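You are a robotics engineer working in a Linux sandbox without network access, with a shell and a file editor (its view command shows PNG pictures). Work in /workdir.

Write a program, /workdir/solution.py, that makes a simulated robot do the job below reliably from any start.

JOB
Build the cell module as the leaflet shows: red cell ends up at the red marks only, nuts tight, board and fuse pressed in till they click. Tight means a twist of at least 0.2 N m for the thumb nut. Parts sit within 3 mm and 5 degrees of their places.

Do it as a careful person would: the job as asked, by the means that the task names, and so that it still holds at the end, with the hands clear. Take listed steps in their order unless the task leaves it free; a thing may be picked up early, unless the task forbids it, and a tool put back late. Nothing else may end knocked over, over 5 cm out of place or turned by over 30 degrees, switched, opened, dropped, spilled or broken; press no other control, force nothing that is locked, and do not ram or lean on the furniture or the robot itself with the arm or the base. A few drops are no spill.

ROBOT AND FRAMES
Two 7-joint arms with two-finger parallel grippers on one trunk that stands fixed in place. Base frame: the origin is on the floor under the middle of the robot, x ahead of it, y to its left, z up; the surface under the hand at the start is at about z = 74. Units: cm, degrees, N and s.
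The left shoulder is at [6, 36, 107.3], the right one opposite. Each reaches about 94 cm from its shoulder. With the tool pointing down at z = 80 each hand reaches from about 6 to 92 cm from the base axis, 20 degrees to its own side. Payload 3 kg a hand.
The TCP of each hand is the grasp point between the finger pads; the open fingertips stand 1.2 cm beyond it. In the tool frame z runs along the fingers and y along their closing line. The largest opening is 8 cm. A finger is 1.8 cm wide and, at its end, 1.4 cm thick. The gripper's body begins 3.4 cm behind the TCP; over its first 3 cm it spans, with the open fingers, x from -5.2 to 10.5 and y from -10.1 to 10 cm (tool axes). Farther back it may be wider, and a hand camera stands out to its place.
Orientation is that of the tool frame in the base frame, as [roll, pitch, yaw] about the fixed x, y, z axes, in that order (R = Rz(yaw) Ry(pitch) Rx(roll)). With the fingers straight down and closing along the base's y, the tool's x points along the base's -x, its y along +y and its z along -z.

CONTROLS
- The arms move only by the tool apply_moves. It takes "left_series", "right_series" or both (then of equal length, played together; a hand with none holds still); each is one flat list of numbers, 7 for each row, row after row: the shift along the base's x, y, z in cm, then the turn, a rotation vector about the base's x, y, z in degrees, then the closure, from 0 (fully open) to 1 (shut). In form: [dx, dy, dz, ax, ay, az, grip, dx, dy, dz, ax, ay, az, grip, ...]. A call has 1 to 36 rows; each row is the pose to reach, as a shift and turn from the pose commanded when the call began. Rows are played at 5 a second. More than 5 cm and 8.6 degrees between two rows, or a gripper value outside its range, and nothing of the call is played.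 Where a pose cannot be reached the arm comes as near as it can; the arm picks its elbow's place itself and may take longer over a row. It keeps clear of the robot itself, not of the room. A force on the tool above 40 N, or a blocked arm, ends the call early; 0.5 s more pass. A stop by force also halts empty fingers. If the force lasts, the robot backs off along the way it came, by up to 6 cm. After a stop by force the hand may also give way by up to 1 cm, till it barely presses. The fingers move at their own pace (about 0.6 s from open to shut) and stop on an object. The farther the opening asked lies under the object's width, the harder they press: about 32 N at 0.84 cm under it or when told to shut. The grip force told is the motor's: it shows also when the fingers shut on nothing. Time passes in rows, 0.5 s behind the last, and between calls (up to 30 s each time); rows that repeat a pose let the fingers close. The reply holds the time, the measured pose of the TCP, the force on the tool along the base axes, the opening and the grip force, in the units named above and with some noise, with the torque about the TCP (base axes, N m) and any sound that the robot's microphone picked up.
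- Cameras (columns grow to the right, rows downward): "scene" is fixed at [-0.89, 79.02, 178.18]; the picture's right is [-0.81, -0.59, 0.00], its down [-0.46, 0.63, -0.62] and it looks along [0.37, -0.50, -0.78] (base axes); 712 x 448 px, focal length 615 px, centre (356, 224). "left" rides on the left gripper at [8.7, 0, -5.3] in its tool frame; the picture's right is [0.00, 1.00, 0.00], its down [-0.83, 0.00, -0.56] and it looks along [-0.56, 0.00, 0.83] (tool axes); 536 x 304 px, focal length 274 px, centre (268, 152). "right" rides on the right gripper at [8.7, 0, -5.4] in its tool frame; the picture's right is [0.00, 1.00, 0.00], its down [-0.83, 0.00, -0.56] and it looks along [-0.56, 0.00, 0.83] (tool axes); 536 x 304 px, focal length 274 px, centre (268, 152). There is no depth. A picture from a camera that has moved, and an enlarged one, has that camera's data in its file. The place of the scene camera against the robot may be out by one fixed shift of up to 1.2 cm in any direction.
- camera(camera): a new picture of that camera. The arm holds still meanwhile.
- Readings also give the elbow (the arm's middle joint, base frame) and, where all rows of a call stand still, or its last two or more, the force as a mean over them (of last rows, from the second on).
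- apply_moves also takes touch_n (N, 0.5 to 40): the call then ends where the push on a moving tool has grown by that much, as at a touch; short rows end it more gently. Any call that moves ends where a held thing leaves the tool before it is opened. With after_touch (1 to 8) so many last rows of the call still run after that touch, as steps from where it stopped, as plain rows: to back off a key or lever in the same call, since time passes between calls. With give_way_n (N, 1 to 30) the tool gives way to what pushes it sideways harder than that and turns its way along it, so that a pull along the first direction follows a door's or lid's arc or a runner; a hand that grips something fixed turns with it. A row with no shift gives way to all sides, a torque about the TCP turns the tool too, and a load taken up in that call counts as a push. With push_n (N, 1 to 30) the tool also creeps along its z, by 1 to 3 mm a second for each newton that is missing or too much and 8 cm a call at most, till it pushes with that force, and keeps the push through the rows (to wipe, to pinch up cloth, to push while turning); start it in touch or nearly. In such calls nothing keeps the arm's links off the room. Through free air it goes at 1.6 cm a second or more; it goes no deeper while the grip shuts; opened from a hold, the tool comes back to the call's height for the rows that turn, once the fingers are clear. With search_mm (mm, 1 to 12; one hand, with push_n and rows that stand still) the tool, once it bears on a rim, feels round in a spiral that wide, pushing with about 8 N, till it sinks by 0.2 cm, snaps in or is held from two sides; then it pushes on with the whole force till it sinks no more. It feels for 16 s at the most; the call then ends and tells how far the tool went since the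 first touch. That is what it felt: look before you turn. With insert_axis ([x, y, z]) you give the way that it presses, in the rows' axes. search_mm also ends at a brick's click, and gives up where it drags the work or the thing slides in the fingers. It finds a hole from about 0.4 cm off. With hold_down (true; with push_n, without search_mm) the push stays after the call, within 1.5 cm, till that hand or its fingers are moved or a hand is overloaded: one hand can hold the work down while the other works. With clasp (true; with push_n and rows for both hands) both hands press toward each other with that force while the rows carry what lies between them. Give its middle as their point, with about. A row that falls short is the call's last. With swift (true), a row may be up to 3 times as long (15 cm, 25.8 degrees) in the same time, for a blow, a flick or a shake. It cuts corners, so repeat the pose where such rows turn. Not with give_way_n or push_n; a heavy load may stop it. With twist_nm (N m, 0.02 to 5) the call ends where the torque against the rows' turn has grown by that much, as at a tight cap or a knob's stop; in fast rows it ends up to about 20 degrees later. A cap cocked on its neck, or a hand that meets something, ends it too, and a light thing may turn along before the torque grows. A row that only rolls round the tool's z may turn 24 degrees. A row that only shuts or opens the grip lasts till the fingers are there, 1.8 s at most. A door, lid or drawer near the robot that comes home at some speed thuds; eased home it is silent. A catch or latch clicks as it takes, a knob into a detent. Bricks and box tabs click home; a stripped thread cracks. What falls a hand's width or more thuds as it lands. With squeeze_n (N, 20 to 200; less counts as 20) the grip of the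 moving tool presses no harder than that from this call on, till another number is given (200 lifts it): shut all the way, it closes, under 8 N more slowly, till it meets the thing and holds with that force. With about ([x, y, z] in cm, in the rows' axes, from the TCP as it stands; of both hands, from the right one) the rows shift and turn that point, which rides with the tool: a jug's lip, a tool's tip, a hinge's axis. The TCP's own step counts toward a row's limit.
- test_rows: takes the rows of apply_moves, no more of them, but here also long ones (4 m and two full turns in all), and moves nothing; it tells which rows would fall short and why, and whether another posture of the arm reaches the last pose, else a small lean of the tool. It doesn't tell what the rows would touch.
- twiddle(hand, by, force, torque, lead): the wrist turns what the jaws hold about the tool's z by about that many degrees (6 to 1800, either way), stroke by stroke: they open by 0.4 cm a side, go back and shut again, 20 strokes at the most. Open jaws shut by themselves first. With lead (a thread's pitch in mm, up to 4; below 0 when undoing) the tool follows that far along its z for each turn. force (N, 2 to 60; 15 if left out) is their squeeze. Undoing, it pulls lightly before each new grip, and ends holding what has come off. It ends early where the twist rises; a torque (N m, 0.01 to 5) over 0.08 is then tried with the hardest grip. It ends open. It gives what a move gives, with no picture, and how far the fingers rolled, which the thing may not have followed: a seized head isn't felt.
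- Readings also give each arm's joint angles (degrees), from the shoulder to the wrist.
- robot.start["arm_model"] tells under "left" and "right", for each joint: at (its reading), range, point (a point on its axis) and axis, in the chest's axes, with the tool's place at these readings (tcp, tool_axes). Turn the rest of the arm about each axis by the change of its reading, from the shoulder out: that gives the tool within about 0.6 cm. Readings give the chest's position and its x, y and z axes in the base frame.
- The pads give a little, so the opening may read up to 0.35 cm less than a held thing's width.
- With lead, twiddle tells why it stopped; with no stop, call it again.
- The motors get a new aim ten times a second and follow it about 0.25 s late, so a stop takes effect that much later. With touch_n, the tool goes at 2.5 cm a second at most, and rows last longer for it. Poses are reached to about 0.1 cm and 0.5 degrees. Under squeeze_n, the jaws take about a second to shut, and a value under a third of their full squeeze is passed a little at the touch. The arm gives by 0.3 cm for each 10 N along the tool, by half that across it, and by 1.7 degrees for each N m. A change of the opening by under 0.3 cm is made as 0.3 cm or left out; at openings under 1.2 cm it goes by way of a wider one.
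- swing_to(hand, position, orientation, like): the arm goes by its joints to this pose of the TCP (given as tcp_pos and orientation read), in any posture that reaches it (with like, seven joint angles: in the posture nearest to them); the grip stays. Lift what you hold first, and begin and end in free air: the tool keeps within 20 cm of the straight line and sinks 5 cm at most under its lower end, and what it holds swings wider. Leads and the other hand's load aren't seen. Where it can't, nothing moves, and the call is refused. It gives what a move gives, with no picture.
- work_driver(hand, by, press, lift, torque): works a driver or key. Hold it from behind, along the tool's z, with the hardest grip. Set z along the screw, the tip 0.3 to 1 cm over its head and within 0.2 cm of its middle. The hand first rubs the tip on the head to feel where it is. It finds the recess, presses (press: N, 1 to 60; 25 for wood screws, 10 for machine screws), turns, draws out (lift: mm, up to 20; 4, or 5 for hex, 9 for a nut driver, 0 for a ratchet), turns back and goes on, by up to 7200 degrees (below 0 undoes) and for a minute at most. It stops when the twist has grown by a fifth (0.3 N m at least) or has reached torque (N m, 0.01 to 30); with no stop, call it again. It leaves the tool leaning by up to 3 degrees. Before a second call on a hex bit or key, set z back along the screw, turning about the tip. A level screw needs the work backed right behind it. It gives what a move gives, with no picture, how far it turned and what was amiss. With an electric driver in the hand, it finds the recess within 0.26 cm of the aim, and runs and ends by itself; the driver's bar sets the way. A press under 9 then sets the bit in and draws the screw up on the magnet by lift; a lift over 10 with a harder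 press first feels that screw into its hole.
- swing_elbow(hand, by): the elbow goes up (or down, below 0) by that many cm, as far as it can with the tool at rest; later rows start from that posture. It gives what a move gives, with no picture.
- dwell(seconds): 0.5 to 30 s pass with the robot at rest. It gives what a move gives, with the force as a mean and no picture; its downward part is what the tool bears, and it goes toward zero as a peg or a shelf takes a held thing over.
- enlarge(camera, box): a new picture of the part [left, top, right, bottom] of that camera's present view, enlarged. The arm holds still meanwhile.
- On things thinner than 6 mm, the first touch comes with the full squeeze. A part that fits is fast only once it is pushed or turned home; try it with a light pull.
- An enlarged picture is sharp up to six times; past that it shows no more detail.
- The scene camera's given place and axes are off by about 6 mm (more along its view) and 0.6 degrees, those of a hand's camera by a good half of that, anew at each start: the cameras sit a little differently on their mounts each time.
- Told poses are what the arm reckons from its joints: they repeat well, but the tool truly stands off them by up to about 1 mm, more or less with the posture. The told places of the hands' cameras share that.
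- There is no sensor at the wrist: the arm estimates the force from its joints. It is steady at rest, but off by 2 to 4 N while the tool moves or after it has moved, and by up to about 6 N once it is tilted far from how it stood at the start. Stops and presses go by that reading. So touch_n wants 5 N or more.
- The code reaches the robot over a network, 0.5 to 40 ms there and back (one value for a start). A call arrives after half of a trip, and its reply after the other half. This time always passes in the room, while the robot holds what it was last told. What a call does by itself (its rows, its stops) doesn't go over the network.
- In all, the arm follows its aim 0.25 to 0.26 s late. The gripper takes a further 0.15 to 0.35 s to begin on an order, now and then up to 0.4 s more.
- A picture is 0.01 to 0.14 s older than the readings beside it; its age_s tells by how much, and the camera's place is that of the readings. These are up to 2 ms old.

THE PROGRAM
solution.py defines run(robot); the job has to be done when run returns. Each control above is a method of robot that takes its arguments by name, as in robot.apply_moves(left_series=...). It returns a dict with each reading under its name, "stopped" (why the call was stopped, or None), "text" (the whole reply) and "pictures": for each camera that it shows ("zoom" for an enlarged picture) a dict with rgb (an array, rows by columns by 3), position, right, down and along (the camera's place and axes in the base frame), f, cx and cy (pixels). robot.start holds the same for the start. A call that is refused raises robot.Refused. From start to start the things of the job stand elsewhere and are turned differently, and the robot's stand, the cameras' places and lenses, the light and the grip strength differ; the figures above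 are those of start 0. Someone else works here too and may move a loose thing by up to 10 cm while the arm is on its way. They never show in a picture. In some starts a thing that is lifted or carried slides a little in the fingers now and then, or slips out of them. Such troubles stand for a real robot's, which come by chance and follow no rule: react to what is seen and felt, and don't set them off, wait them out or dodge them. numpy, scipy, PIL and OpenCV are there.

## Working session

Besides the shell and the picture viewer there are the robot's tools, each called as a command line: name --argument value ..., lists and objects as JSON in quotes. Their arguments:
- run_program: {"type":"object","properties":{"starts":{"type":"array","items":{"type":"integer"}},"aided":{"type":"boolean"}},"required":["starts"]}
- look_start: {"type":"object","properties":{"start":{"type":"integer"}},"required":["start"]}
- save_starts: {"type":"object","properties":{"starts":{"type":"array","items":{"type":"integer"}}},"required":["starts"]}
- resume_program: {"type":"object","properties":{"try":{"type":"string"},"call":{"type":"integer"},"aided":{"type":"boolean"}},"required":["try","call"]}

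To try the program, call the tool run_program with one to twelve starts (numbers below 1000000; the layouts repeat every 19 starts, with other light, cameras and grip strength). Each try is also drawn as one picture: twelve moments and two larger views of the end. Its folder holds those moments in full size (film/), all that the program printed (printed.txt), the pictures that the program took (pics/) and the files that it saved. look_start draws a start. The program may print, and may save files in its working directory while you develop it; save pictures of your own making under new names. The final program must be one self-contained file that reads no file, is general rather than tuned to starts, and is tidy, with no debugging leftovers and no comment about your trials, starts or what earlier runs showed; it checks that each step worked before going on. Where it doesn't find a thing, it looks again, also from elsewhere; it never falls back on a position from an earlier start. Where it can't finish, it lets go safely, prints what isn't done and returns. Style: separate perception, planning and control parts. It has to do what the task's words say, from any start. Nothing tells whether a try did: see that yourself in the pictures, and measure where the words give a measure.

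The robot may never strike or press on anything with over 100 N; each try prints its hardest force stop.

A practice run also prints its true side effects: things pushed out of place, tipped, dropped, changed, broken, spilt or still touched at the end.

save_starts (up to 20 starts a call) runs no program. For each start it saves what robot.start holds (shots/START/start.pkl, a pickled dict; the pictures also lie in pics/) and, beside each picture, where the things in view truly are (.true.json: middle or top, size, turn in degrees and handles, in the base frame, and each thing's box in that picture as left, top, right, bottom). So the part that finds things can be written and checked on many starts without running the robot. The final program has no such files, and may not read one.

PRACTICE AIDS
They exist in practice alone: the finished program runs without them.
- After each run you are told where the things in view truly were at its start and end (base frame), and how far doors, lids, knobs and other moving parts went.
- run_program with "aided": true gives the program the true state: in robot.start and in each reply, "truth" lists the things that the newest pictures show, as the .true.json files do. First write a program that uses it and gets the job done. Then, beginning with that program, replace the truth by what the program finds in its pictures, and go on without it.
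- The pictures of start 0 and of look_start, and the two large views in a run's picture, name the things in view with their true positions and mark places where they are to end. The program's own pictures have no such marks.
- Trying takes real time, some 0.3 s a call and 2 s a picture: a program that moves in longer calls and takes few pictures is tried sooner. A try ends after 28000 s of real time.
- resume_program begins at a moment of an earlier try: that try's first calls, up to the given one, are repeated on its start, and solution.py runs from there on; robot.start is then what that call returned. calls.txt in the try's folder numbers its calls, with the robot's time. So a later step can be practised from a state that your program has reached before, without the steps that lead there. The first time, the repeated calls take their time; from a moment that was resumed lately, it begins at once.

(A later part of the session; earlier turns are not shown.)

```bash
cd /workdir; cat src/60_arm.py src/70_job.py
```

```text
# ======================================================================================
# Control
# ======================================================================================

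TOUCH = 6.0  # the push at which a careful move stops


class Arm:
    """One arm with its gripper and camera."""

    def __init__(self, robot, side, scene):
        self.robot, self.side, self.scene = robot, side, scene
        self.reach = Reach(robot.start["arm_model"][side], np.array(robot.start["chest position"]))
        self.rest = tool_pose([42.0, 1.3 * self.reach.shoulder[1], 112.0])
        self.mount, self.parked = Mount(), False
        self.asked, self.load, self.grip, self.hold = 8.0, None, None, None
        plain = robot.start["pictures"][side]
        self.bias = (told_pose(plain) @ inverse(CAMERA))[:3, 3] - robot.start[f"{side}_tcp_pos"]
        self.read(robot.start)
        self.focal, self.view_size = plain["f"], np.array(plain["rgb"].shape[1::-1])

    def read(self, reply):
        self.reply, self.opening = reply, reply[f"{self.side}_grip_width"]
        pose = shift(*reply[f"{self.side}_tcp_pos"])
        pose[:3, :3] = Rotation.from_euler("xyz", reply[f"{self.side}_orientation"], degrees=True).as_matrix()
        self.settle(pose)

    def settle(self, pose):
        self.pose = pose
        if self.load:
            self.load.pose = pose @ self.hold

    def call(self, control, **arguments):
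        """Uses a control, and gives the reason for which it stopped early, if any."""
        self.read(getattr(self.robot, control)(**arguments))
        if self.load and self.opening < 0.3:
            name, self.load = self.load.kind.name, None
            raise Lost(f"the {name}, which slipped out of the fingers")
        return self.reply["stopped"]

    def series(self, poses):
        """The poses as rows; a turn that goes on past 180 degrees keeps its sense."""
        numbers, last = [], np.zeros(3)
        for pose in poses:
            spin = rotation_between(self.pose, pose)
            last = min((spin, spin - 360 * unit(spin)), key=lambda one: length(one - last))
            numbers += [*(pose[:3, 3] - self.pose[:3, 3]), *last, 1 - self.asked / 8]
        return {f"{self.side}_series": [float(number) for number in numbers]}

    def play(self, poses, **options):
        """Moves through the poses, in as many calls as it takes, until something stops it."""
        poses = list(poses)
        while poses:
            count = 1
            while count < min(36, len(poses)) and length(rotation_between(self.pose, poses[count])) < 170:
                count += 1
            stopped = self.call("apply_moves", **self.series(poses[:count]), **options)
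            if stopped:
                return stopped
            poses = poses[count:]
        return None

    def can_follow(self, corners):
        poses = [pose for start, end in zip([self.pose, *corners], corners) for pose in self.reach.line(start, end, 25.0, 50.0)]
        return "fall short" not in self.robot.test_rows(**self.series(poses[:36]))["text"]

    def follow(self, corners):
        """Moves through free air from corner to corner."""
        self.parked, poses = False, []
        for start, end in zip([self.pose, *corners], corners):
            if length(offset_from(start, end)) > 0.02:
                poses += self.reach.line(start, end, 4.0, 8.0, eased=True)
        stopped = self.play(poses + corners[-1:])
        if stopped or length(self.pose[:3, 3] - corners[-1][:3, 3]) > 0.5:
            raise Lost(f"the way of the {self.side} arm ({stopped})")

    def carried(self):
        return Load(self.load.shape, self.hold) if self.load else None

    def way_to(self, goal, opening, then=()):
        """A clear route to the goal that the arm can follow, and go on from to further poses; or None."""
        options = routes(self.scene, self.reach, self.pose, goal, max(opening, self.opening), self.carried())
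        return next((route for route in itertools.islice(options, 3) if self.can_follow([*route, *then])), None)

    def travel(self, goal, opening=None, route=None):
        """Goes up, across and down to the goal, and sets the empty fingers on the way across."""
        route = route or self.way_to(goal, opening or self.opening)
        if not route:
            raise Lost(f"a way for the {self.side} arm")
        if opening is not None and not self.load:
            if route[0][2, 3] - self.pose[2, 3] > 2.0 and lowest(hand_at(self.pose, self.opening)) < TRAVEL_Z - 2.0:
                self.follow(route[:1])
            self.asked = opening
        self.follow(route)

    def withdraw(self):
        """Goes straight up to the height for travel."""
        self.follow([above(self.pose, self.opening, self.carried())])

    def park(self):
        if not self.parked:
            self.travel(self.rest)
            self.parked = True

    def creep(self, goal, step, touch=TOUCH):
        """Goes straight to the goal in short steps. Tells whether it met something on the way."""
        return bool(self.play(self.reach.line(self.pose, goal, step, 1.0), touch_n=touch))

    def descend(self, goal):
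        """Goes over the goal and down to it, and stops at anything that is unexpectedly there."""
        over = raised(goal, max(0.0, self.pose[2, 3] - goal[2, 3]))
        if length(offset_from(self.pose, over) / [1, 1, 1, 5, 5, 5]) > 0.15:
            self.follow([over])
        if self.play(self.reach.line(self.pose, goal, 0.5, 2.0), touch_n=TOUCH + 3):
            raise Lost(f"what the {self.side} hand met on its way down")

    def feel(self, push, radius=None):
        """Pushes straight down; with a radius, feels round for a hole first."""
        search = {"search_mm": 10 * radius} if radius else {}
        self.play([self.pose] * 5, push_n=push, insert_axis=[0.0, 0.0, -1.0], **search)
        print("   feel", self.reply["text"][:400])  #D

    def set_opening(self, opening):
        self.asked = opening
        self.play([self.pose])

    def window(self, points, margin):
        """The part of the camera's view that holds the points, with a margin in cm round them."""
        size, seen = self.view_size, apply(inverse(self.pose @ CAMERA @ self.mount.pose), points)
        seen[:, 2] = np.maximum(seen[:, 2], 1.0)
        pixels = size / 2 + self.focal * seen[:, :2] / seen[:, 2:]
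        border = margin * self.focal / seen[:, 2].mean()
        low, high = np.clip(pixels.min(0) - border, 0, size), np.clip(pixels.max(0) + border, 0, size)
        half = size / 2 * max(1 / 6, *((high - low) / size))
        middle = np.clip((low + high) / 2, half, size - half)
        return [float(edge) for edge in (*(middle - half), *(middle + half))]

    def look(self, points=None, margin=0.6):
        """A picture from the hand camera; of the given points alone, if there are any."""
        if points is None:
            data = self.robot.camera(camera=self.side)["pictures"][self.side]
        else:
            data = self.robot.enlarge(camera=self.side, box=self.window(points, margin))["pictures"]["zoom"]
        data = {**data, "position": data["position"] - self.bias}
        self.settle(told_pose(data) @ inverse(CAMERA))
        riders = [Body(finger_shape(round(self.opening, 1)), self.pose)]
        if self.load:
            riders.append(Thing(self.load.kind, self.load.pose))
        return Picture(data, self.mount, riders)


# ======================================================================================
# The job
# ======================================================================================

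MOUNT_DOUBT = [0.2, 0.2, 0.5, 0.3, 0.3, 0.3]
MOST_SETBACKS = 8
PADS = Shape(pad_prisms(), spacing=0.08)


class Job:
    def __init__(self, robot):
        self.scene = Scene()
        self.arms = [Arm(robot, side, self.scene) for side in ("left", "right")]
        self.seats, self.failed = [], []

    def use(self, arm):
        for other in self.arms:
            if other is not arm:
                other.park()
        return arm

    def planner(self):
        return Planner(self.scene, self.arms, self.failed)

    # Looking

    def view_from(self, arm, poses, points=None):
        """Pictures from those of the poses that the arm can go to."""
        pictures = []
        for pose in poses:
            clear = clearance(self.scene, hand_at(pose, 8.0), most=1.5) >= 1.5 and arm.reach.strain(pose) < np.inf
            route = clear and self.use(arm).way_to(pose, 8.0)
            if route:
                arm.travel(pose, 8.0, route)
                pictures.append(arm.look(points))
        return pictures

    def overview(self, nudge=0.0):
        """Pictures of the whole table from above."""
        (near, right), (_, left) = self.scene.low, self.scene.high
        pictures = []
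        for arm, end in zip(self.arms, (left, right)):
            middle = (left + right) / 2
            spots = [(12, 0.2, 24), (12, 0.62, 24), (25, 0.62, 16)]
            poses = [view_pose(np.array([near + x + nudge + 47 * np.tan(np.radians(34 - lean)), middle + part * (end - middle), TABLE_Z]),
                               47 / np.cos(np.radians(34 - lean)), 0.0, lean) for x, part, lean in spots]
            pictures += self.view_from(arm, poses)
        return pictures

    def calibrate(self, arm):
        """Finds how the hand camera truly sits, from its own fingers and from the base while the wrist turns over it."""
        base, pictures, gauges = self.scene.base, [], []
        spot = base.position + 17.0 * UP
        easy = -arm.reach.roll(tool_pose(spot))
        for spin in (-100, 0, 100):
            for picture in self.view_from(arm, [tool_pose(spot, easy + spin)], outline(base)):
                pictures.append(picture)
                gauges.append((arm.look(), Body(PADS, arm.pose)))
                gauges[-1][0].riders.clear()
        spreads = {base: [0.5, 0.5, 0.1, 0.1, 0.1, 1.0], arm.mount: MOUNT_DOUBT}
        fit(pictures, spreads, self.scene.things(), reach=0.7, rounds=8, gauges=gauges)
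        share = fit(pictures, spreads, self.scene.things(), reach=0.1, rounds=3, gauges=gauges)
        print("calibrated", arm.side, "bias", arm.bias, len(pictures), "%.2f" % share, np.array([agreement([p], [b]) for p, b in gauges]), offset_from(np.eye(4), arm.mount.pose), base.position, np.array([yaw_of(base.pose), tilt_of(base.pose)]))  #D
        base.pose = flat_pose(*base.position[:2], yaw_of(base.pose))
        if len(pictures) < 2 or share < 0.4:
            raise Lost("the base")

    def get_to_know(self):
        """Finds the table, and on it the base, calibrates the hand cameras and finds everything else."""
        first = []
        for arm in self.arms:
            arm.parked = True
        for arm in self.arms:
            arm.travel(view_pose(np.array([52.0, 0.7 * arm.reach.shoulder[1], TABLE_Z]), 54.0, 0.0, 22.0), 8.0)
            first.append(arm.look())
        self.scene.set_table(*Finder(first).find_table())
        pictures = self.overview()
        self.scene.read_frame(pictures)
        for arm in self.arms[::-1]:
            self.calibrate(arm)
        self.scene.read(pictures)
        self.seats = assembly_order(self.scene.base, self.arms[0].reach.shoulder)

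    def survey(self, nudge=0.0):
        self.scene.read(self.overview(nudge), [arm.load for arm in self.arms if arm.load])

    def find_again(self, arm, thing, yaw):
        """Takes a close look at a loose thing and its surroundings; at one that has fallen, from more sides."""
        strange = self.scene.strange_area(arm.look())
        pictures = [arm.look(outline(thing), margin=1.0)]
        if is_lying(thing) or thing.astray:
            poses = [view_pose(thing.position, 24.0, yaw + spin, lean) for spin, lean in ((-20, -8.0), (20, 32.0))]
            pictures += self.view_from(arm, poses, outline(thing))
        before = thing.pose  #D
        share = fit(pictures, {thing: resting_doubt(thing, 0.4)}, self.scene.things(), reach=0.6, rounds=8)
        if share < 0.45 and len(pictures) > 1:
            thing.pose = self.scene.finder(pictures, thing).best_near(thing, 0.7, 15.0).pose
            share = agreement(pictures, [thing], self.scene.things())
        print("  look", thing.kind.name, len(pictures), "strange %.1f share %.2f" % (strange, share), thing.position - before[:3, 3], thing.position, "%.0f" % tilt_of(thing.pose))  #D
        if share < 0.45 or strange > 2.0:
            raise Lost(f"the {thing.kind.name}" if share < 0.45 else "a thing that was moved")

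    def check_hold(self, arm):
        """Measures how the load sits in the fingers, between which it may have slid or swung. Tells whether that worked."""
        load, expected = arm.load, arm.load.pose
        for size in (1.0, 10.0):
            picture = arm.look(outline(load), margin=0.3 + 0.2 * size)
            picture.riders.pop()
            spreads = doubt(arm.hold, [0.08, 0.03, 0.15, 0.3, 1.5, 0.3], pivot=0.4 * UP)
            if size > 1:
                wide = doubt(arm.hold, [0.6, 0.03, 1.2, 0.5, 12.0, 0.5], pivot=0.4 * UP)
                load.pose = hunt(self.scene.finder([picture]).canvases, load, wide)
            share = fit([picture], {load: spreads}, self.scene.things(), reach=0.2, rounds=8)
            print("  hold %.2f" % share, (inverse(arm.pose) @ load.pose)[:3, 3] - arm.hold[:3, 3], rotation_between(arm.hold, inverse(arm.pose) @ load.pose))  #D
            if share > 0.55:
                arm.hold = inverse(arm.pose) @ load.pose
                return True
        load.pose = expected
        return False

    def check_place(self, holder, pictures):
        """Measures where the module, the clamp bar on it or the fuse stand is."""
        scene, target, parts = self.scene, holder, [holder]
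        if holder is scene.base:
            target, parts = Thing(scene.module_kind(vague=[CELL]), holder.pose), [holder, *scene.mounted]
        spreads = doubt(holder.pose, [0.2, 0.2, 0.04, 0.05, 0.05, 0.5])
        before = holder.pose  #D
        share = fit(pictures, {target: spreads}, scene.things(*parts), reach=0.4, rounds=8)
        print("  place", holder.kind.name, len(pictures), "%.2f" % share, offset_from(before, target.pose))  #D
        if share < 0.45:
            raise Lost(f"the {holder.kind.name}")
        holder.pose = target.pose
        if holder is not scene.stand:
            scene.keep_together(holder)

    def side_views(self, arm, point, distance):
        """Two pictures of the module from its long side that faces the robot."""
        across = wrap(2 * heading(self.scene.base.pose[:3, 1])) / 2
        poses = [view_pose(point, distance, across + spin, 8.0) for spin in (-25, 25)]
        return self.view_from(arm, poses, np.vstack([outline(self.scene.base)]))

    def inspect(self, arm, thing):
        """Measures how a part that was just mounted sits, and takes it for loose if it is not in its seat."""
        scene, spreads = self.scene, {}
        if thing.kind is CELL:
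            pictures = [arm.look(outline(thing))]
        else:
            pictures = self.side_views(arm, scene.base.position + 6 * UP, 24.0)
            spreads = {part: doubt(part.pose, [0.1, 0.1, 0.05, 0.3, 0.3, 0.5])
                       for part in [scene.base, *scene.mounted] if part.kind is not CELL}
        spreads[thing] = doubt(thing.pose, [0.15, 0.15, 0.1, 1.0, 1.0, 1.0])
        fit(pictures, spreads, scene.things(), reach=0.4, rounds=8)
        scene.mounted = {part: inverse(scene.base.pose) @ part.pose for part in scene.mounted}
        share, error = agreement(pictures, [thing], scene.things()), offset_from(thing.seat.pose(scene), thing.pose)
        print("  inspect", len(pictures), "%.2f" % share, error)  #D
        if share < 0.4 or length(error[:3]) > 0.3 or length(error[3:5]) > 3.5:
            scene.unmount(thing)
            raise Lost(f"the {thing.kind.name}, which is not in its seat")

    # Moving things

    def first_feasible(self, seat, start_over):
        """The best move toward the seat that its arm can follow, with the route to its start."""
        for moves in self.planner().choices(seat, start_over):
            for move in moves[:3] + moves[3:60:6]:
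                arm, grip = self.use(move.arm), move.grip
                load = arm.carried() or Load(move.thing.shape, held_pose(move.thing, grip, move.pick))
                poses = [above(move.place, grip.width, load), move.place]
                if not arm.load:
                    poses = [above(move.pick, grip.opening()), move.pick, above(move.pick, grip.width, load), *poses]
                if arm.way_to(poses[0], grip.opening(), then=poses[1:]):
                    return move
        raise Lost(f"a way to take the {seat.kind.name}")

    def take(self, move):
        arm, thing, grip = move.arm, move.thing, move.grip
        yaw = swing_and_yaw(move.pick)[1]
        arm.travel(above(tool_pose(move.pick[:3, 3], yaw), 8.0), 8.0)
        self.find_again(arm, thing, yaw)
        pick = grip.on(thing.pose)
        hand = hand_at(pick, grip.opening())
        if clearance(self.scene, hand, thing) < 0:
            raise Lost(f"the room round the {thing.kind.name}")
        arm.travel(above(pick, grip.opening()), grip.opening())
        arm.descend(raised(pick, outline(thing)[:, 2].max() + 0.5 - lowest(hand)))
        if arm.creep(pick, 0.35) and arm.pose[2, 3] - pick[2, 3] > 0.25:
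            raise Lost(f"the room round the {thing.kind.name}")
        arm.set_opening(0.0)
        print("  gripped", arm.side, arm.opening, np.round(grip[0], 1), grip[1:], (arm.pose[:3, 3] - pick[:3, 3]))  #D
        if not -0.5 < arm.opening - grip.width < 0.25:
            arm.set_opening(grip.opening())
            raise Lost(f"the {thing.kind.name}")
        arm.load, arm.grip, arm.hold = thing, grip, held_pose(thing, grip, arm.pose)
        self.scene.loose.remove(thing)
        arm.follow([raised(arm.pose, 1.5)])

    def let_go(self, arm):
        """Opens the fingers as far as there is room, and lifts the hand."""
        thing, arm.load = arm.load, None
        wider = [min(8.0, arm.grip.width + more) for more in (2.0, 1.0)]
        arm.set_opening(next((opening for opening in wider if clearance(self.scene, hand_at(arm.pose, opening)) > 0.3
                              and lowest(hand_at(arm.pose, opening)) > TABLE_Z + 0.05), arm.grip.width + RELEASE))
        arm.follow([raised(arm.pose, 1.5), above(arm.pose, arm.opening)])
        return thing

    def put_down(self, arm, goal, near):
        """Sets the load down on a free spot of the table."""
        def place():
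            return off_table(tool_for(arm.load.kind, goal, arm.hold, near), arm.grip.width)

        arm.travel(above(place(), arm.opening, arm.carried()))
        if self.scene.strange_area(arm.look()) > 2.0:
            raise Lost("a thing that was moved")
        seen = self.check_hold(arm)
        arm.descend(raised(place(), 0.8 if seen else 4.0))
        met = arm.creep(raised(place(), -0.1), 0.12)
        print("  put down", met, arm.pose[2, 3] - place()[2, 3])  #D
        thing = self.let_go(arm)
        thing.pose, thing.astray = goal, not seen
        self.scene.loose.append(thing)

    def line_up(self, arm, seat, near):
        """Brings the load just over its seat, by close looks at both. Gives the hand's pose with the load home."""
        def place():
            return tool_for(seat.kind, seat.pose(self.scene), arm.hold, near)

        holder, hover = seat.holder(self.scene), above(place(), arm.opening, arm.carried())
        views = [hover]
        if seat.kind is not CELL:
            across = holder.pose[:3, 1] * (12.0 if seat.support is BASE else 6.0)
            views = [shift(*side * across) @ raised(hover, 3.0) for side in (-1, 1)]
        self.check_place(holder, self.view_from(arm, views, outline(holder)))
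        arm.travel(above(place(), arm.opening, arm.carried()))
        if not self.check_hold(arm):
            raise Lost(f"the {seat.kind.name} in the fingers")
        arm.descend(raised(place(), seat.entry + 0.6))
        if seat.kind is CELL:
            spot = seat.pose(self.scene)[:3, 3]
            self.check_place(holder, [arm.look(spot + list(itertools.product((-5, 5), (-5, 5), (-3,))))])
        arm.follow([raised(place(), seat.entry + 0.3)])
        return place()

    def lower_in(self, arm, seat, home):
        """Lowers the load into its seat, and feels for the way in if it bears on a rim. Gives how high it stays."""
        met = arm.creep(raised(home, seat.entry - 0.3), 0.1) or arm.creep(raised(home, -0.2), 0.15)
        print("  seat", met, "%.2f" % (arm.pose[2, 3] - home[2, 3]), arm.reply[arm.side + "_wrist_force"], arm.pose[:2, 3] - home[:2, 3])  #D
        if arm.pose[2, 3] - home[2, 3] > 0.4 and seat.support is BASE:
            arm.feel(10.0, radius=0.3)
            print("  felt", "%.2f" % (arm.pose[2, 3] - home[2, 3]), arm.reply[arm.side + "_wrist_force"], arm.pose[:2, 3] - home[:2, 3])  #D
        return arm.pose[2, 3] - home[2, 3]

    def deliver(self, move):
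        arm, seat = move.arm, move.seat
        if not seat:
            return self.put_down(arm, move.goal, move.place)
        home = self.line_up(arm, seat, move.place)
        if self.lower_in(arm, seat, home) > 0.4:
            raise Lost(f"the seat of the {seat.name}")
        thing = self.let_go(arm)
        if seat is IN_STAND:
            thing.pose = seat.pose(self.scene)
            self.scene.loose.append(thing)
        else:
            self.scene.mount(thing, seat)
            self.inspect(arm, thing)

    def advance(self, seat, start_over):
        """Makes one move toward filling the seat."""
        move = self.first_feasible(seat, start_over)
        self.failed.append(move)
        if not move.arm.load:
            self.take(move)
        self.deliver(move)
        self.failed.pop()

    def recover(self, setbacks):
        """Lifts the hands clear, lets things come to rest and looks at the whole table anew."""
        for arm in self.arms:
            arm.withdraw()
        self.arms[0].call("dwell", seconds=2.0)
        self.survey(nudge=(0.0, 4.0, -4.0)[setbacks % 3])

    def build(self):
        """Fills the seats in their order, and gives up after too many setbacks in a row."""
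        setbacks, in_doubt = 0, False
        while self.scene.empty(self.seats) and setbacks < MOST_SETBACKS:
            seat = self.scene.empty(self.seats)[0]
            try:
                if in_doubt:
                    self.recover(setbacks - 1)
                    in_doubt = False
                else:
                    self.advance(seat, start_over=setbacks > 1)
            except Lost as lost:
                print(f"At the {seat.name}: looking again for {lost}.")
                setbacks, in_doubt = setbacks + 1, True
            if not in_doubt and not self.scene.empty([seat]):
                setbacks = 0
```

```bash
cd /workdir; cat src/20_vision.py src/40_scene.py
```

```text
# ======================================================================================
# Perception: pictures and model fitting
# ======================================================================================

def colour_space(rgb):
    """Log colours as (damped brightness, red-green, yellow-blue): shadows change little in it."""
    mix = np.array([[0.35, 0.35, 0.35], [0.707, -0.707, 0.0], [0.408, 0.408, -0.816]], np.float32)
    return np.log(np.asarray(rgb, np.float32) + 14.0) @ mix.T


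def shaded(paint, upward):
    """The colour of paints, given by index, on faces whose normals point that far upward."""
    return colour_space(PAINT_RGB[paint] * (0.55 + 0.45 * np.clip(upward, 0, 1))[..., None])


def nudged(pose, step):
    """The pose moved by a shift (cm) and a turn (degrees) in its own axes."""
    return pose @ shift(*step[:3]) @ turn(*step[3:])


def offset_from(origin, pose):
    relative = inverse(origin) @ pose
    return np.append(relative[:3, 3], rotation_between(np.eye(4), relative))


class Body:
    """A shape at a pose."""

    def __init__(self, shape, pose):
        self.shape, self.pose = shape, pose

    @property
    def position(self):
        return self.pose[:3, 3]


def outline(body):
    """The corners of the box round a body."""
    return apply(body.pose, body.shape.bounds)


def separation(first, second, most=1.0):
    """The gap between two bodies, up to most; negative where they overlap."""
    if length(first.position - second.position) > first.shape.radius + second.shape.radius + most:
        return most
    return min(one.shape.clearance(apply(inverse(one.pose) @ other.pose, other.shape.wire), most)
               for one, other in ((first, second), (second, first)))


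def doubt(pose, spreads, pivot=None):
    """Spreads along and about the outer axes as a covariance of steps in the pose's own axes."""
    effect = np.eye(6)
    if pivot is not None:
        effect[:3, 3:] = np.radians(np.cross(np.eye(3), pose[:3, 3] - pivot)).T
    effect = np.kron(np.eye(2), pose[:3, :3].T) @ effect
    return effect @ np.diag(np.square(spreads)) @ effect.T


class Lost(Exception):
    """Something is not where it was last seen."""


class Mount:
    """How a hand camera truly sits, as a pose relative to its told place."""

    def __init__(self):
        self.pose = np.eye(4)


def told_pose(data):
    """Where a picture's camera is said to be; it looks along its z."""
    pose = shift(*data["position"])
    pose[:3, :3] = Rotation.from_matrix(np.column_stack([data["right"], data["down"], data["along"]])).as_matrix()
    return pose


class Picture:
    """A hand camera's picture, with the bodies that ride on the hand at that moment."""

    def __init__(self, data, mount, riders=()):
        self.rgb, self.mount, self.riders = np.asarray(data["rgb"]), mount, list(riders)
        self.focal, self.centre = float(data["f"]), np.array([data["cx"], data["cy"]], float)
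        self.size = np.array(self.rgb.shape[1::-1])
        self.told = told_pose(data)
        self.colours = colour_space(self.rgb)
        self._blurred = {}

    @property
    def pose(self):
        return self.told @ self.mount.pose

    def project(self, points):
        local = apply(inverse(self.pose), points)
        return self.centre + self.focal * local[..., :2] / np.maximum(local[..., 2:], 1e-3)

    def rays(self, pixels):
        flat = (np.asarray(pixels, float) - self.centre) / self.focal
        return unit(np.concatenate([flat, np.ones_like(flat[..., :1])], -1)) @ self.pose[:3, :3].T

    def on_level(self, pixels, z):
        """Where the pixels' rays meet the level plane at height z."""
        origin, rays = self.pose[:3, 3], self.rays(pixels)
        return origin + rays * (z - origin[2]) / np.minimum(rays[..., 2:], -1e-3)

    def shows(self, pixels, margin=0.0):
        return ((pixels > margin) & (pixels < self.size - margin)).all(-1)

    def sample(self, pixels, blur):
        blur = round(blur * 2) / 2
        if blur not in self._blurred:
            self._blurred[blur] = cv2.GaussianBlur(self.colours, (0, 0), blur)
        grid = (pixels - 0.5).astype(np.float32)
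        return cv2.remap(self._blurred[blur], grid[..., 0], grid[..., 1], cv2.INTER_LINEAR,
                         borderMode=cv2.BORDER_REPLICATE)

    def trace(self, pixels, bodies):
        """What the model shows at the pixels: depth, paint and the upward part of the normal."""
        origin, rays = self.pose[:3, 3], self.rays(pixels)
        depth = (TABLE_Z - origin[2]) / np.minimum(rays[:, 2], -1e-3)
        paint, upward = np.full(len(rays), PAINT_INDEX["table"]), np.ones(len(rays))
        for body in [*bodies, *self.riders]:
            back = inverse(body.pose)
            its_depth, its_paint, normal = body.shape.cast(apply(back, origin), rays @ back[:3, :3].T)
            nearer = its_depth < depth
            depth[nearer], paint[nearer] = its_depth[nearer], its_paint[nearer]
            upward[nearer] = normal[nearer] @ body.pose[2, :3]
        return depth, paint, upward


class Edges:
    """The edge points of a body that a picture should show, with the colour step across each."""

    MOST = 700

    def __init__(self, picture, body, others):
        self.picture, self.body = picture, body
        shape = body.shape
        eye = apply(inverse(body.pose), picture.pose[:3, 3])
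        sight = eye - shape.points
        front_a, front_b = (sight * shape.face_a).sum(1) > 0, (sight * shape.face_b).sum(1) > 0
        chosen = np.nonzero(np.where(shape.upright, front_a != front_b, front_a | front_b))[0]
        chosen = chosen[picture.shows(picture.project(apply(body.pose, shape.points[chosen])), 4)]
        self.index = chosen[::len(chosen) // (2 * self.MOST) + 1]
        pixels, normals = self.locate()
        bodies = [body] + [other for other in others if other is not body]
        depth, paint, upward = picture.trace(np.vstack([pixels - 1.2 * normals, pixels + 1.2 * normals]), bodies)
        before, after = np.split(shaded(paint, upward), 2)
        own_depth = np.linalg.norm(sight[self.index], axis=1)
        slack = 0.1 + 5 * own_depth / picture.focal + 0.6 * shape.upright[self.index]
        nearest = np.minimum(*np.split(depth, 2))
        touches = np.minimum(*np.split(np.abs(depth - np.tile(own_depth, 2)), 2)) < slack
        step = after - before
        step[np.logical_or(*np.split(paint == PAINT_INDEX["fins"], 2)), 0] = 0.0  # bare metal may be of any brightness
        vague, unknown = (np.logical_or(*np.split(flags, 2)) for flags in (VAGUE[paint], paint == PAINT_INDEX["unknown"]))
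        known = ~vague | (~unknown & (np.linalg.norm(step[:, 1:], axis=1) > 0.35))
        usable = known & touches & (nearest > own_depth - slack) & (np.linalg.norm(step, axis=1) > 0.25)
        same_paint = np.equal(*np.split(paint, 2))
        self.index, self.step = self.index[usable], step[usable]
        self.trust = np.where(same_paint, 0.3, 1.0)[usable]

    def locate(self):
        shape, pose = self.body.shape, self.body.pose
        points = shape.points[self.index]
        pixels = self.picture.project(apply(pose, points))
        along = unit(self.picture.project(apply(pose, points + 0.01 * shape.tangents[self.index])) - pixels)
        return pixels, along[:, ::-1] * [1, -1]

    def match(self, reach):
        """Looks across each edge point, up to reach pixels either way, for its colour step."""
        pixels, self.normals = self.locate()
        self.found, self.targets = np.zeros(len(pixels), bool), pixels
        if not len(pixels):
            return
        stride = max(0.5, reach / 16)
        offsets = np.arange(-np.ceil(reach / stride) - 2, np.ceil(reach / stride) + 3) * stride
        blur = max(1.0, stride)
        profile = self.picture.sample(pixels[:, None] + offsets[:, None] * self.normals[:, None], blur)
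        slope = (profile[:, 2:] - profile[:, :-2]) * (2.5 * blur / (2 * stride))
        response = np.einsum("nkc,nc->nk", slope, unit(self.step))
        response *= np.clip(response / (np.linalg.norm(slope, axis=2) + 1e-6), 0, 1)
        left, middle, right = response[:, :-2], response[:, 1:-1], response[:, 2:]
        offsets = offsets[2:-2]
        enough = np.minimum(0.12 * np.linalg.norm(self.step, axis=1, keepdims=True), 0.1) + 0.02
        peaks = (middle >= left) & (middle > right) & (middle > enough)
        best = np.where(peaks, np.sqrt(np.abs(middle)) * np.exp(-0.5 * (offsets / reach) ** 2), 0).argmax(1)
        pick = np.arange(len(best)), best
        bend = np.minimum(left[pick] - 2 * middle[pick] + right[pick], -1e-9)
        distance = offsets[best] + stride * np.clip(0.5 * (left[pick] - right[pick]) / bend, -1, 1)
        self.found, self.targets = peaks[pick], pixels + distance[:, None] * self.normals

    def errors(self):
        """The pixel errors of the matched points, and their slopes by a step of the body and of the camera."""
        points = self.body.shape.points[self.index]
        relative = inverse(self.picture.pose) @ self.body.pose
        seen = apply(relative, points)
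        flat = seen[:, :2] / seen[:, 2:]
        error = ((self.targets - self.picture.centre - self.picture.focal * flat) * self.normals).sum(1)
        pull = np.column_stack([self.normals, -(self.normals * flat).sum(1)]) * self.picture.focal / seen[:, 2:]
        own_pull = pull @ relative[:3, :3]
        by_body = np.hstack([own_pull, np.radians(np.cross(points, own_pull))])
        return error, by_body, -np.hstack([pull, np.radians(np.cross(seen, pull))])

    def support(self, pixels=1.5):
        """Weight of the edge points that the picture confirms, and of all that it should show."""
        self.match(2 * pixels)
        good = self.found & (np.abs(self.errors()[0]) < pixels)
        return self.trust[good].sum(), self.trust.sum()


def fit(pictures, spreads, others=(), reach=0.6, rounds=6, gauges=()):
    """Moves bodies and camera mounts until the models' edges lie on those in the pictures.

    spreads maps each thing that may move to the doubt about its present pose (three shifts, three
    turns, in its own axes); reach is how far off it may be at first. gauges are further pictures,
    each with a body whose pose is known. Returns the share of the expected edges that the pictures confirm.
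    """
    things = list(spreads)
    bodies = [thing for thing in things if isinstance(thing, Body)]
    priors = [thing.pose for thing in things]
    stiffness = block_diag(*(np.linalg.inv(spread if np.ndim(spread) == 2 else np.diag(np.square(spread)))
                             for spread in spreads.values()))
    for number in range(rounds):
        if number % 2 == 0:
            sets = [Edges(picture, body, [*bodies, *others]) for picture in pictures for body in bodies]
            sets += [Edges(picture, body, ()) for picture, body in gauges]
        scales = []
        for edges in sets:
            widest = max(3.0, reach * edges.picture.focal / length(edges.body.position - edges.picture.pose[:3, 3]))
            scales.append(widest * (3.0 / widest) ** min(1.0, number / max(1, rounds - 2)))
            edges.match(scales[-1])
        for softness in (0.6, 0.35, 0.2):
            matrix = stiffness.copy()
            vector = -stiffness @ np.concatenate([offset_from(p, t.pose) for p, t in zip(priors, things)])
            for edges, scale in zip(sets, scales):
                error, by_body, by_camera = edges.errors()
                slopes = np.zeros((len(error), 6 * len(things)))
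                for thing in (edges.body, edges.picture.mount):
                    if thing in spreads:
                        slopes[:, 6 * things.index(thing):][:, :6] = by_body if thing is edges.body else by_camera
                weight = edges.found * edges.trust / (1 + (error / (softness * scale)) ** 2) ** 2 / (0.5 * scale) ** 2
                matrix += slopes.T @ (slopes * weight[:, None])
                vector += slopes.T @ (weight * error)
            for thing, step in zip(things, np.linalg.solve(matrix, vector).reshape(-1, 6)):
                thing.pose = nudged(thing.pose, step)
    return agreement(pictures, bodies, others)


def agreement(pictures, bodies, others=(), tolerance=0.06):
    """The share of the bodies' expected edges that the pictures show within the tolerance."""
    confirmed, expected = 0.0, 0.0
    for picture, body in itertools.product(pictures, bodies):
        pixels = max(1.2, tolerance * picture.focal / length(body.position - picture.pose[:3, 3]))
        good, total = Edges(picture, body, [*bodies, *others]).support(pixels)
        confirmed, expected = confirmed + good, expected + total
    return confirmed / max(expected, 15.0)


OVER_SEATS = Shape([box(-11.3, 11.3, -3.3, 3.3, 1.5, 14.0, "unknown")])


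class Scene:
    """What is known of the table and the things on it."""

    def __init__(self):
        self.low = self.high = None
        self.room, self.loose, self.mounted = [], [], {}
        self.leaflet = self.base = self.tray = self.stand = None

    def set_table(self, low, high):
        """Keeps the hands off the wall behind the table and off whatever stands beside it."""
        self.low, self.high = low, high
        zones = [box(high[0] + 0.5, high[0] + 20, low[1] - 20, high[1] + 20, 0, 60, "unknown"),
                 box(low[0], high[0], low[1] - 25, low[1] - 3.4, 0, 12, "unknown"),
                 box(low[0], high[0], high[1] + 3.4, high[1] + 25, 0, 8, "unknown")]
        self.room = [Body(Shape([zone]), shift(z=TABLE_Z)) for zone in zones]

    def things(self, *without):
        fixed = [self.leaflet, self.base, self.tray, self.stand]
        return [thing for thing in [*fixed, *self.mounted, *self.loose] if thing and thing not in without]

    def mount(self, thing, seat):
        thing.pose, thing.seat = seat.pose(self), seat
        self.mounted[thing] = inverse(self.base.pose) @ thing.pose

    def empty(self, seats):
        return [seat for seat in seats if not any(thing.seat is seat for thing in self.mounted)]

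    def unmount(self, thing):
        del self.mounted[thing]
        thing.seat = None
        self.loose.append(thing)

    def in_the_way(self):
        """The loose things that reach into the room over the seats."""
        room = Body(OVER_SEATS, self.base.pose)
        return [thing for thing in self.loose if separation(thing, room) < 0]

    def keep_together(self, leader):
        """Moves the whole module along with one of its parts."""
        self.base.pose = leader.pose @ inverse(self.mounted.get(leader, np.eye(4)))
        for thing, relative in self.mounted.items():
            thing.pose = self.base.pose @ relative

    def mounted_of(self, kind):
        return [thing for thing in self.mounted if thing.kind is kind]

    def floor(self, pose):
        """The height over the table of what a thing would stand on there."""
        on_tray = self.tray and (np.abs(apply(inverse(self.tray.pose), pose[:3, 3])[:2]) < TRAY.shape.high[:2]).all()
        return TRAY_FLOOR if on_tray else 0.0

    def module_kind(self, vague=()):
        """The base with all that is mounted on it, as one kind. The edges of the vague kinds are left out."""
        prisms = [prism._replace(pose=relative @ prism.pose, sharp=prism.sharp and thing.kind not in vague)
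                  for thing, relative in self.mounted.items() for prism in thing.shape.prisms]
        return Kind("module", BASE.shape.prisms + prisms, spacing=0.25) if prisms else BASE

    def read_frame(self, pictures):
        """Finds the table, the leaflet and the module. Gives the search, to go on with."""
        finder = Finder(pictures)
        self.set_table(*finder.find_table())
        self.leaflet, module = (next(iter(finder.find(kind, 1)), None) for kind in (LEAFLET, self.module_kind()))
        if not self.leaflet or not module:
            raise Lost("the base" if self.leaflet else "the leaflet")
        self.base = Thing(BASE, module.pose)
        self.keep_together(self.base)
        return finder

    def read(self, pictures, held=()):
        """Finds everything anew that is neither mounted nor held."""
        finder = self.read_frame(pictures)
        self.tray = next(iter(finder.find(TRAY, 1)), None)
        before, self.loose = self.loose, []
        for kind in (BAR, LONG_STRIP, SHORT_STRIP, CELL, BOARD, STAND, FUSE, NUT):
            guesses = [self.stand.pose @ shift(z=STAND_TOP)] if kind is FUSE and self.stand else []
            guesses += [thing.pose for thing in before if thing.kind is kind and not thing.astray]
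            found = finder.find(kind, self.missing(kind, held), self.floor, guesses) if self.missing(kind, held) else []
            if kind is STAND:
                self.stand = next(iter(found), None)
            else:
                self.loose += found
        print("   shares", np.array([agreement(pictures, [thing], self.things()) for thing in self.loose]))  #D
        doubtful = [thing for thing in self.loose if agreement(pictures, [thing], self.things()) < 0.55]
        self.loose = [thing for thing in self.loose if thing not in doubtful]
        finder = self.finder(pictures)
        for kind in PARTS:
            for _ in range(self.missing(kind, held)):
                thing = finder.find_astray(kind, [thing for thing in doubtful if thing.kind is kind and thing not in self.loose])
                self.loose += [thing] if thing else []

    def missing(self, kind, held):
        return kind.count - sum(thing.kind is kind for thing in [*self.mounted, *self.loose, *held])

    def finder(self, pictures, *without):
        """A search in which the known things are already drawn."""
        finder = Finder(pictures)
        finder.narrow(self.low, self.high)
        for thing in self.things(*without):
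            finder.add(thing, screen=thing is self.leaflet)
        return finder

    def strange_area(self, picture):
        """The largest patch of table, in square cm, that shows something where the scene has nothing."""
        canvas = Canvas(picture, stride=2)
        table_depth = canvas.depth.copy()
        for thing in self.things():
            canvas.draw(thing)
        spots = picture.on_level(canvas.pixels, TABLE_Z)[..., :2]
        bare = (canvas.depth == table_depth) & ((spots > self.low + 1) & (spots < self.high - 1)).all(-1) & (table_depth < 40)
        bare = cv2.erode(np.uint8(bare), np.ones((7, 7), np.uint8))
        strange = cv2.morphologyEx(bare * (canvas.explained < 0.04), cv2.MORPH_OPEN, np.ones((3, 3), np.uint8))
        count, labels = cv2.connectedComponents(strange)
        areas = np.square(table_depth * canvas.stride / picture.focal)
        return max((areas[labels == label].sum() for label in range(1, count)), default=0.0)
```

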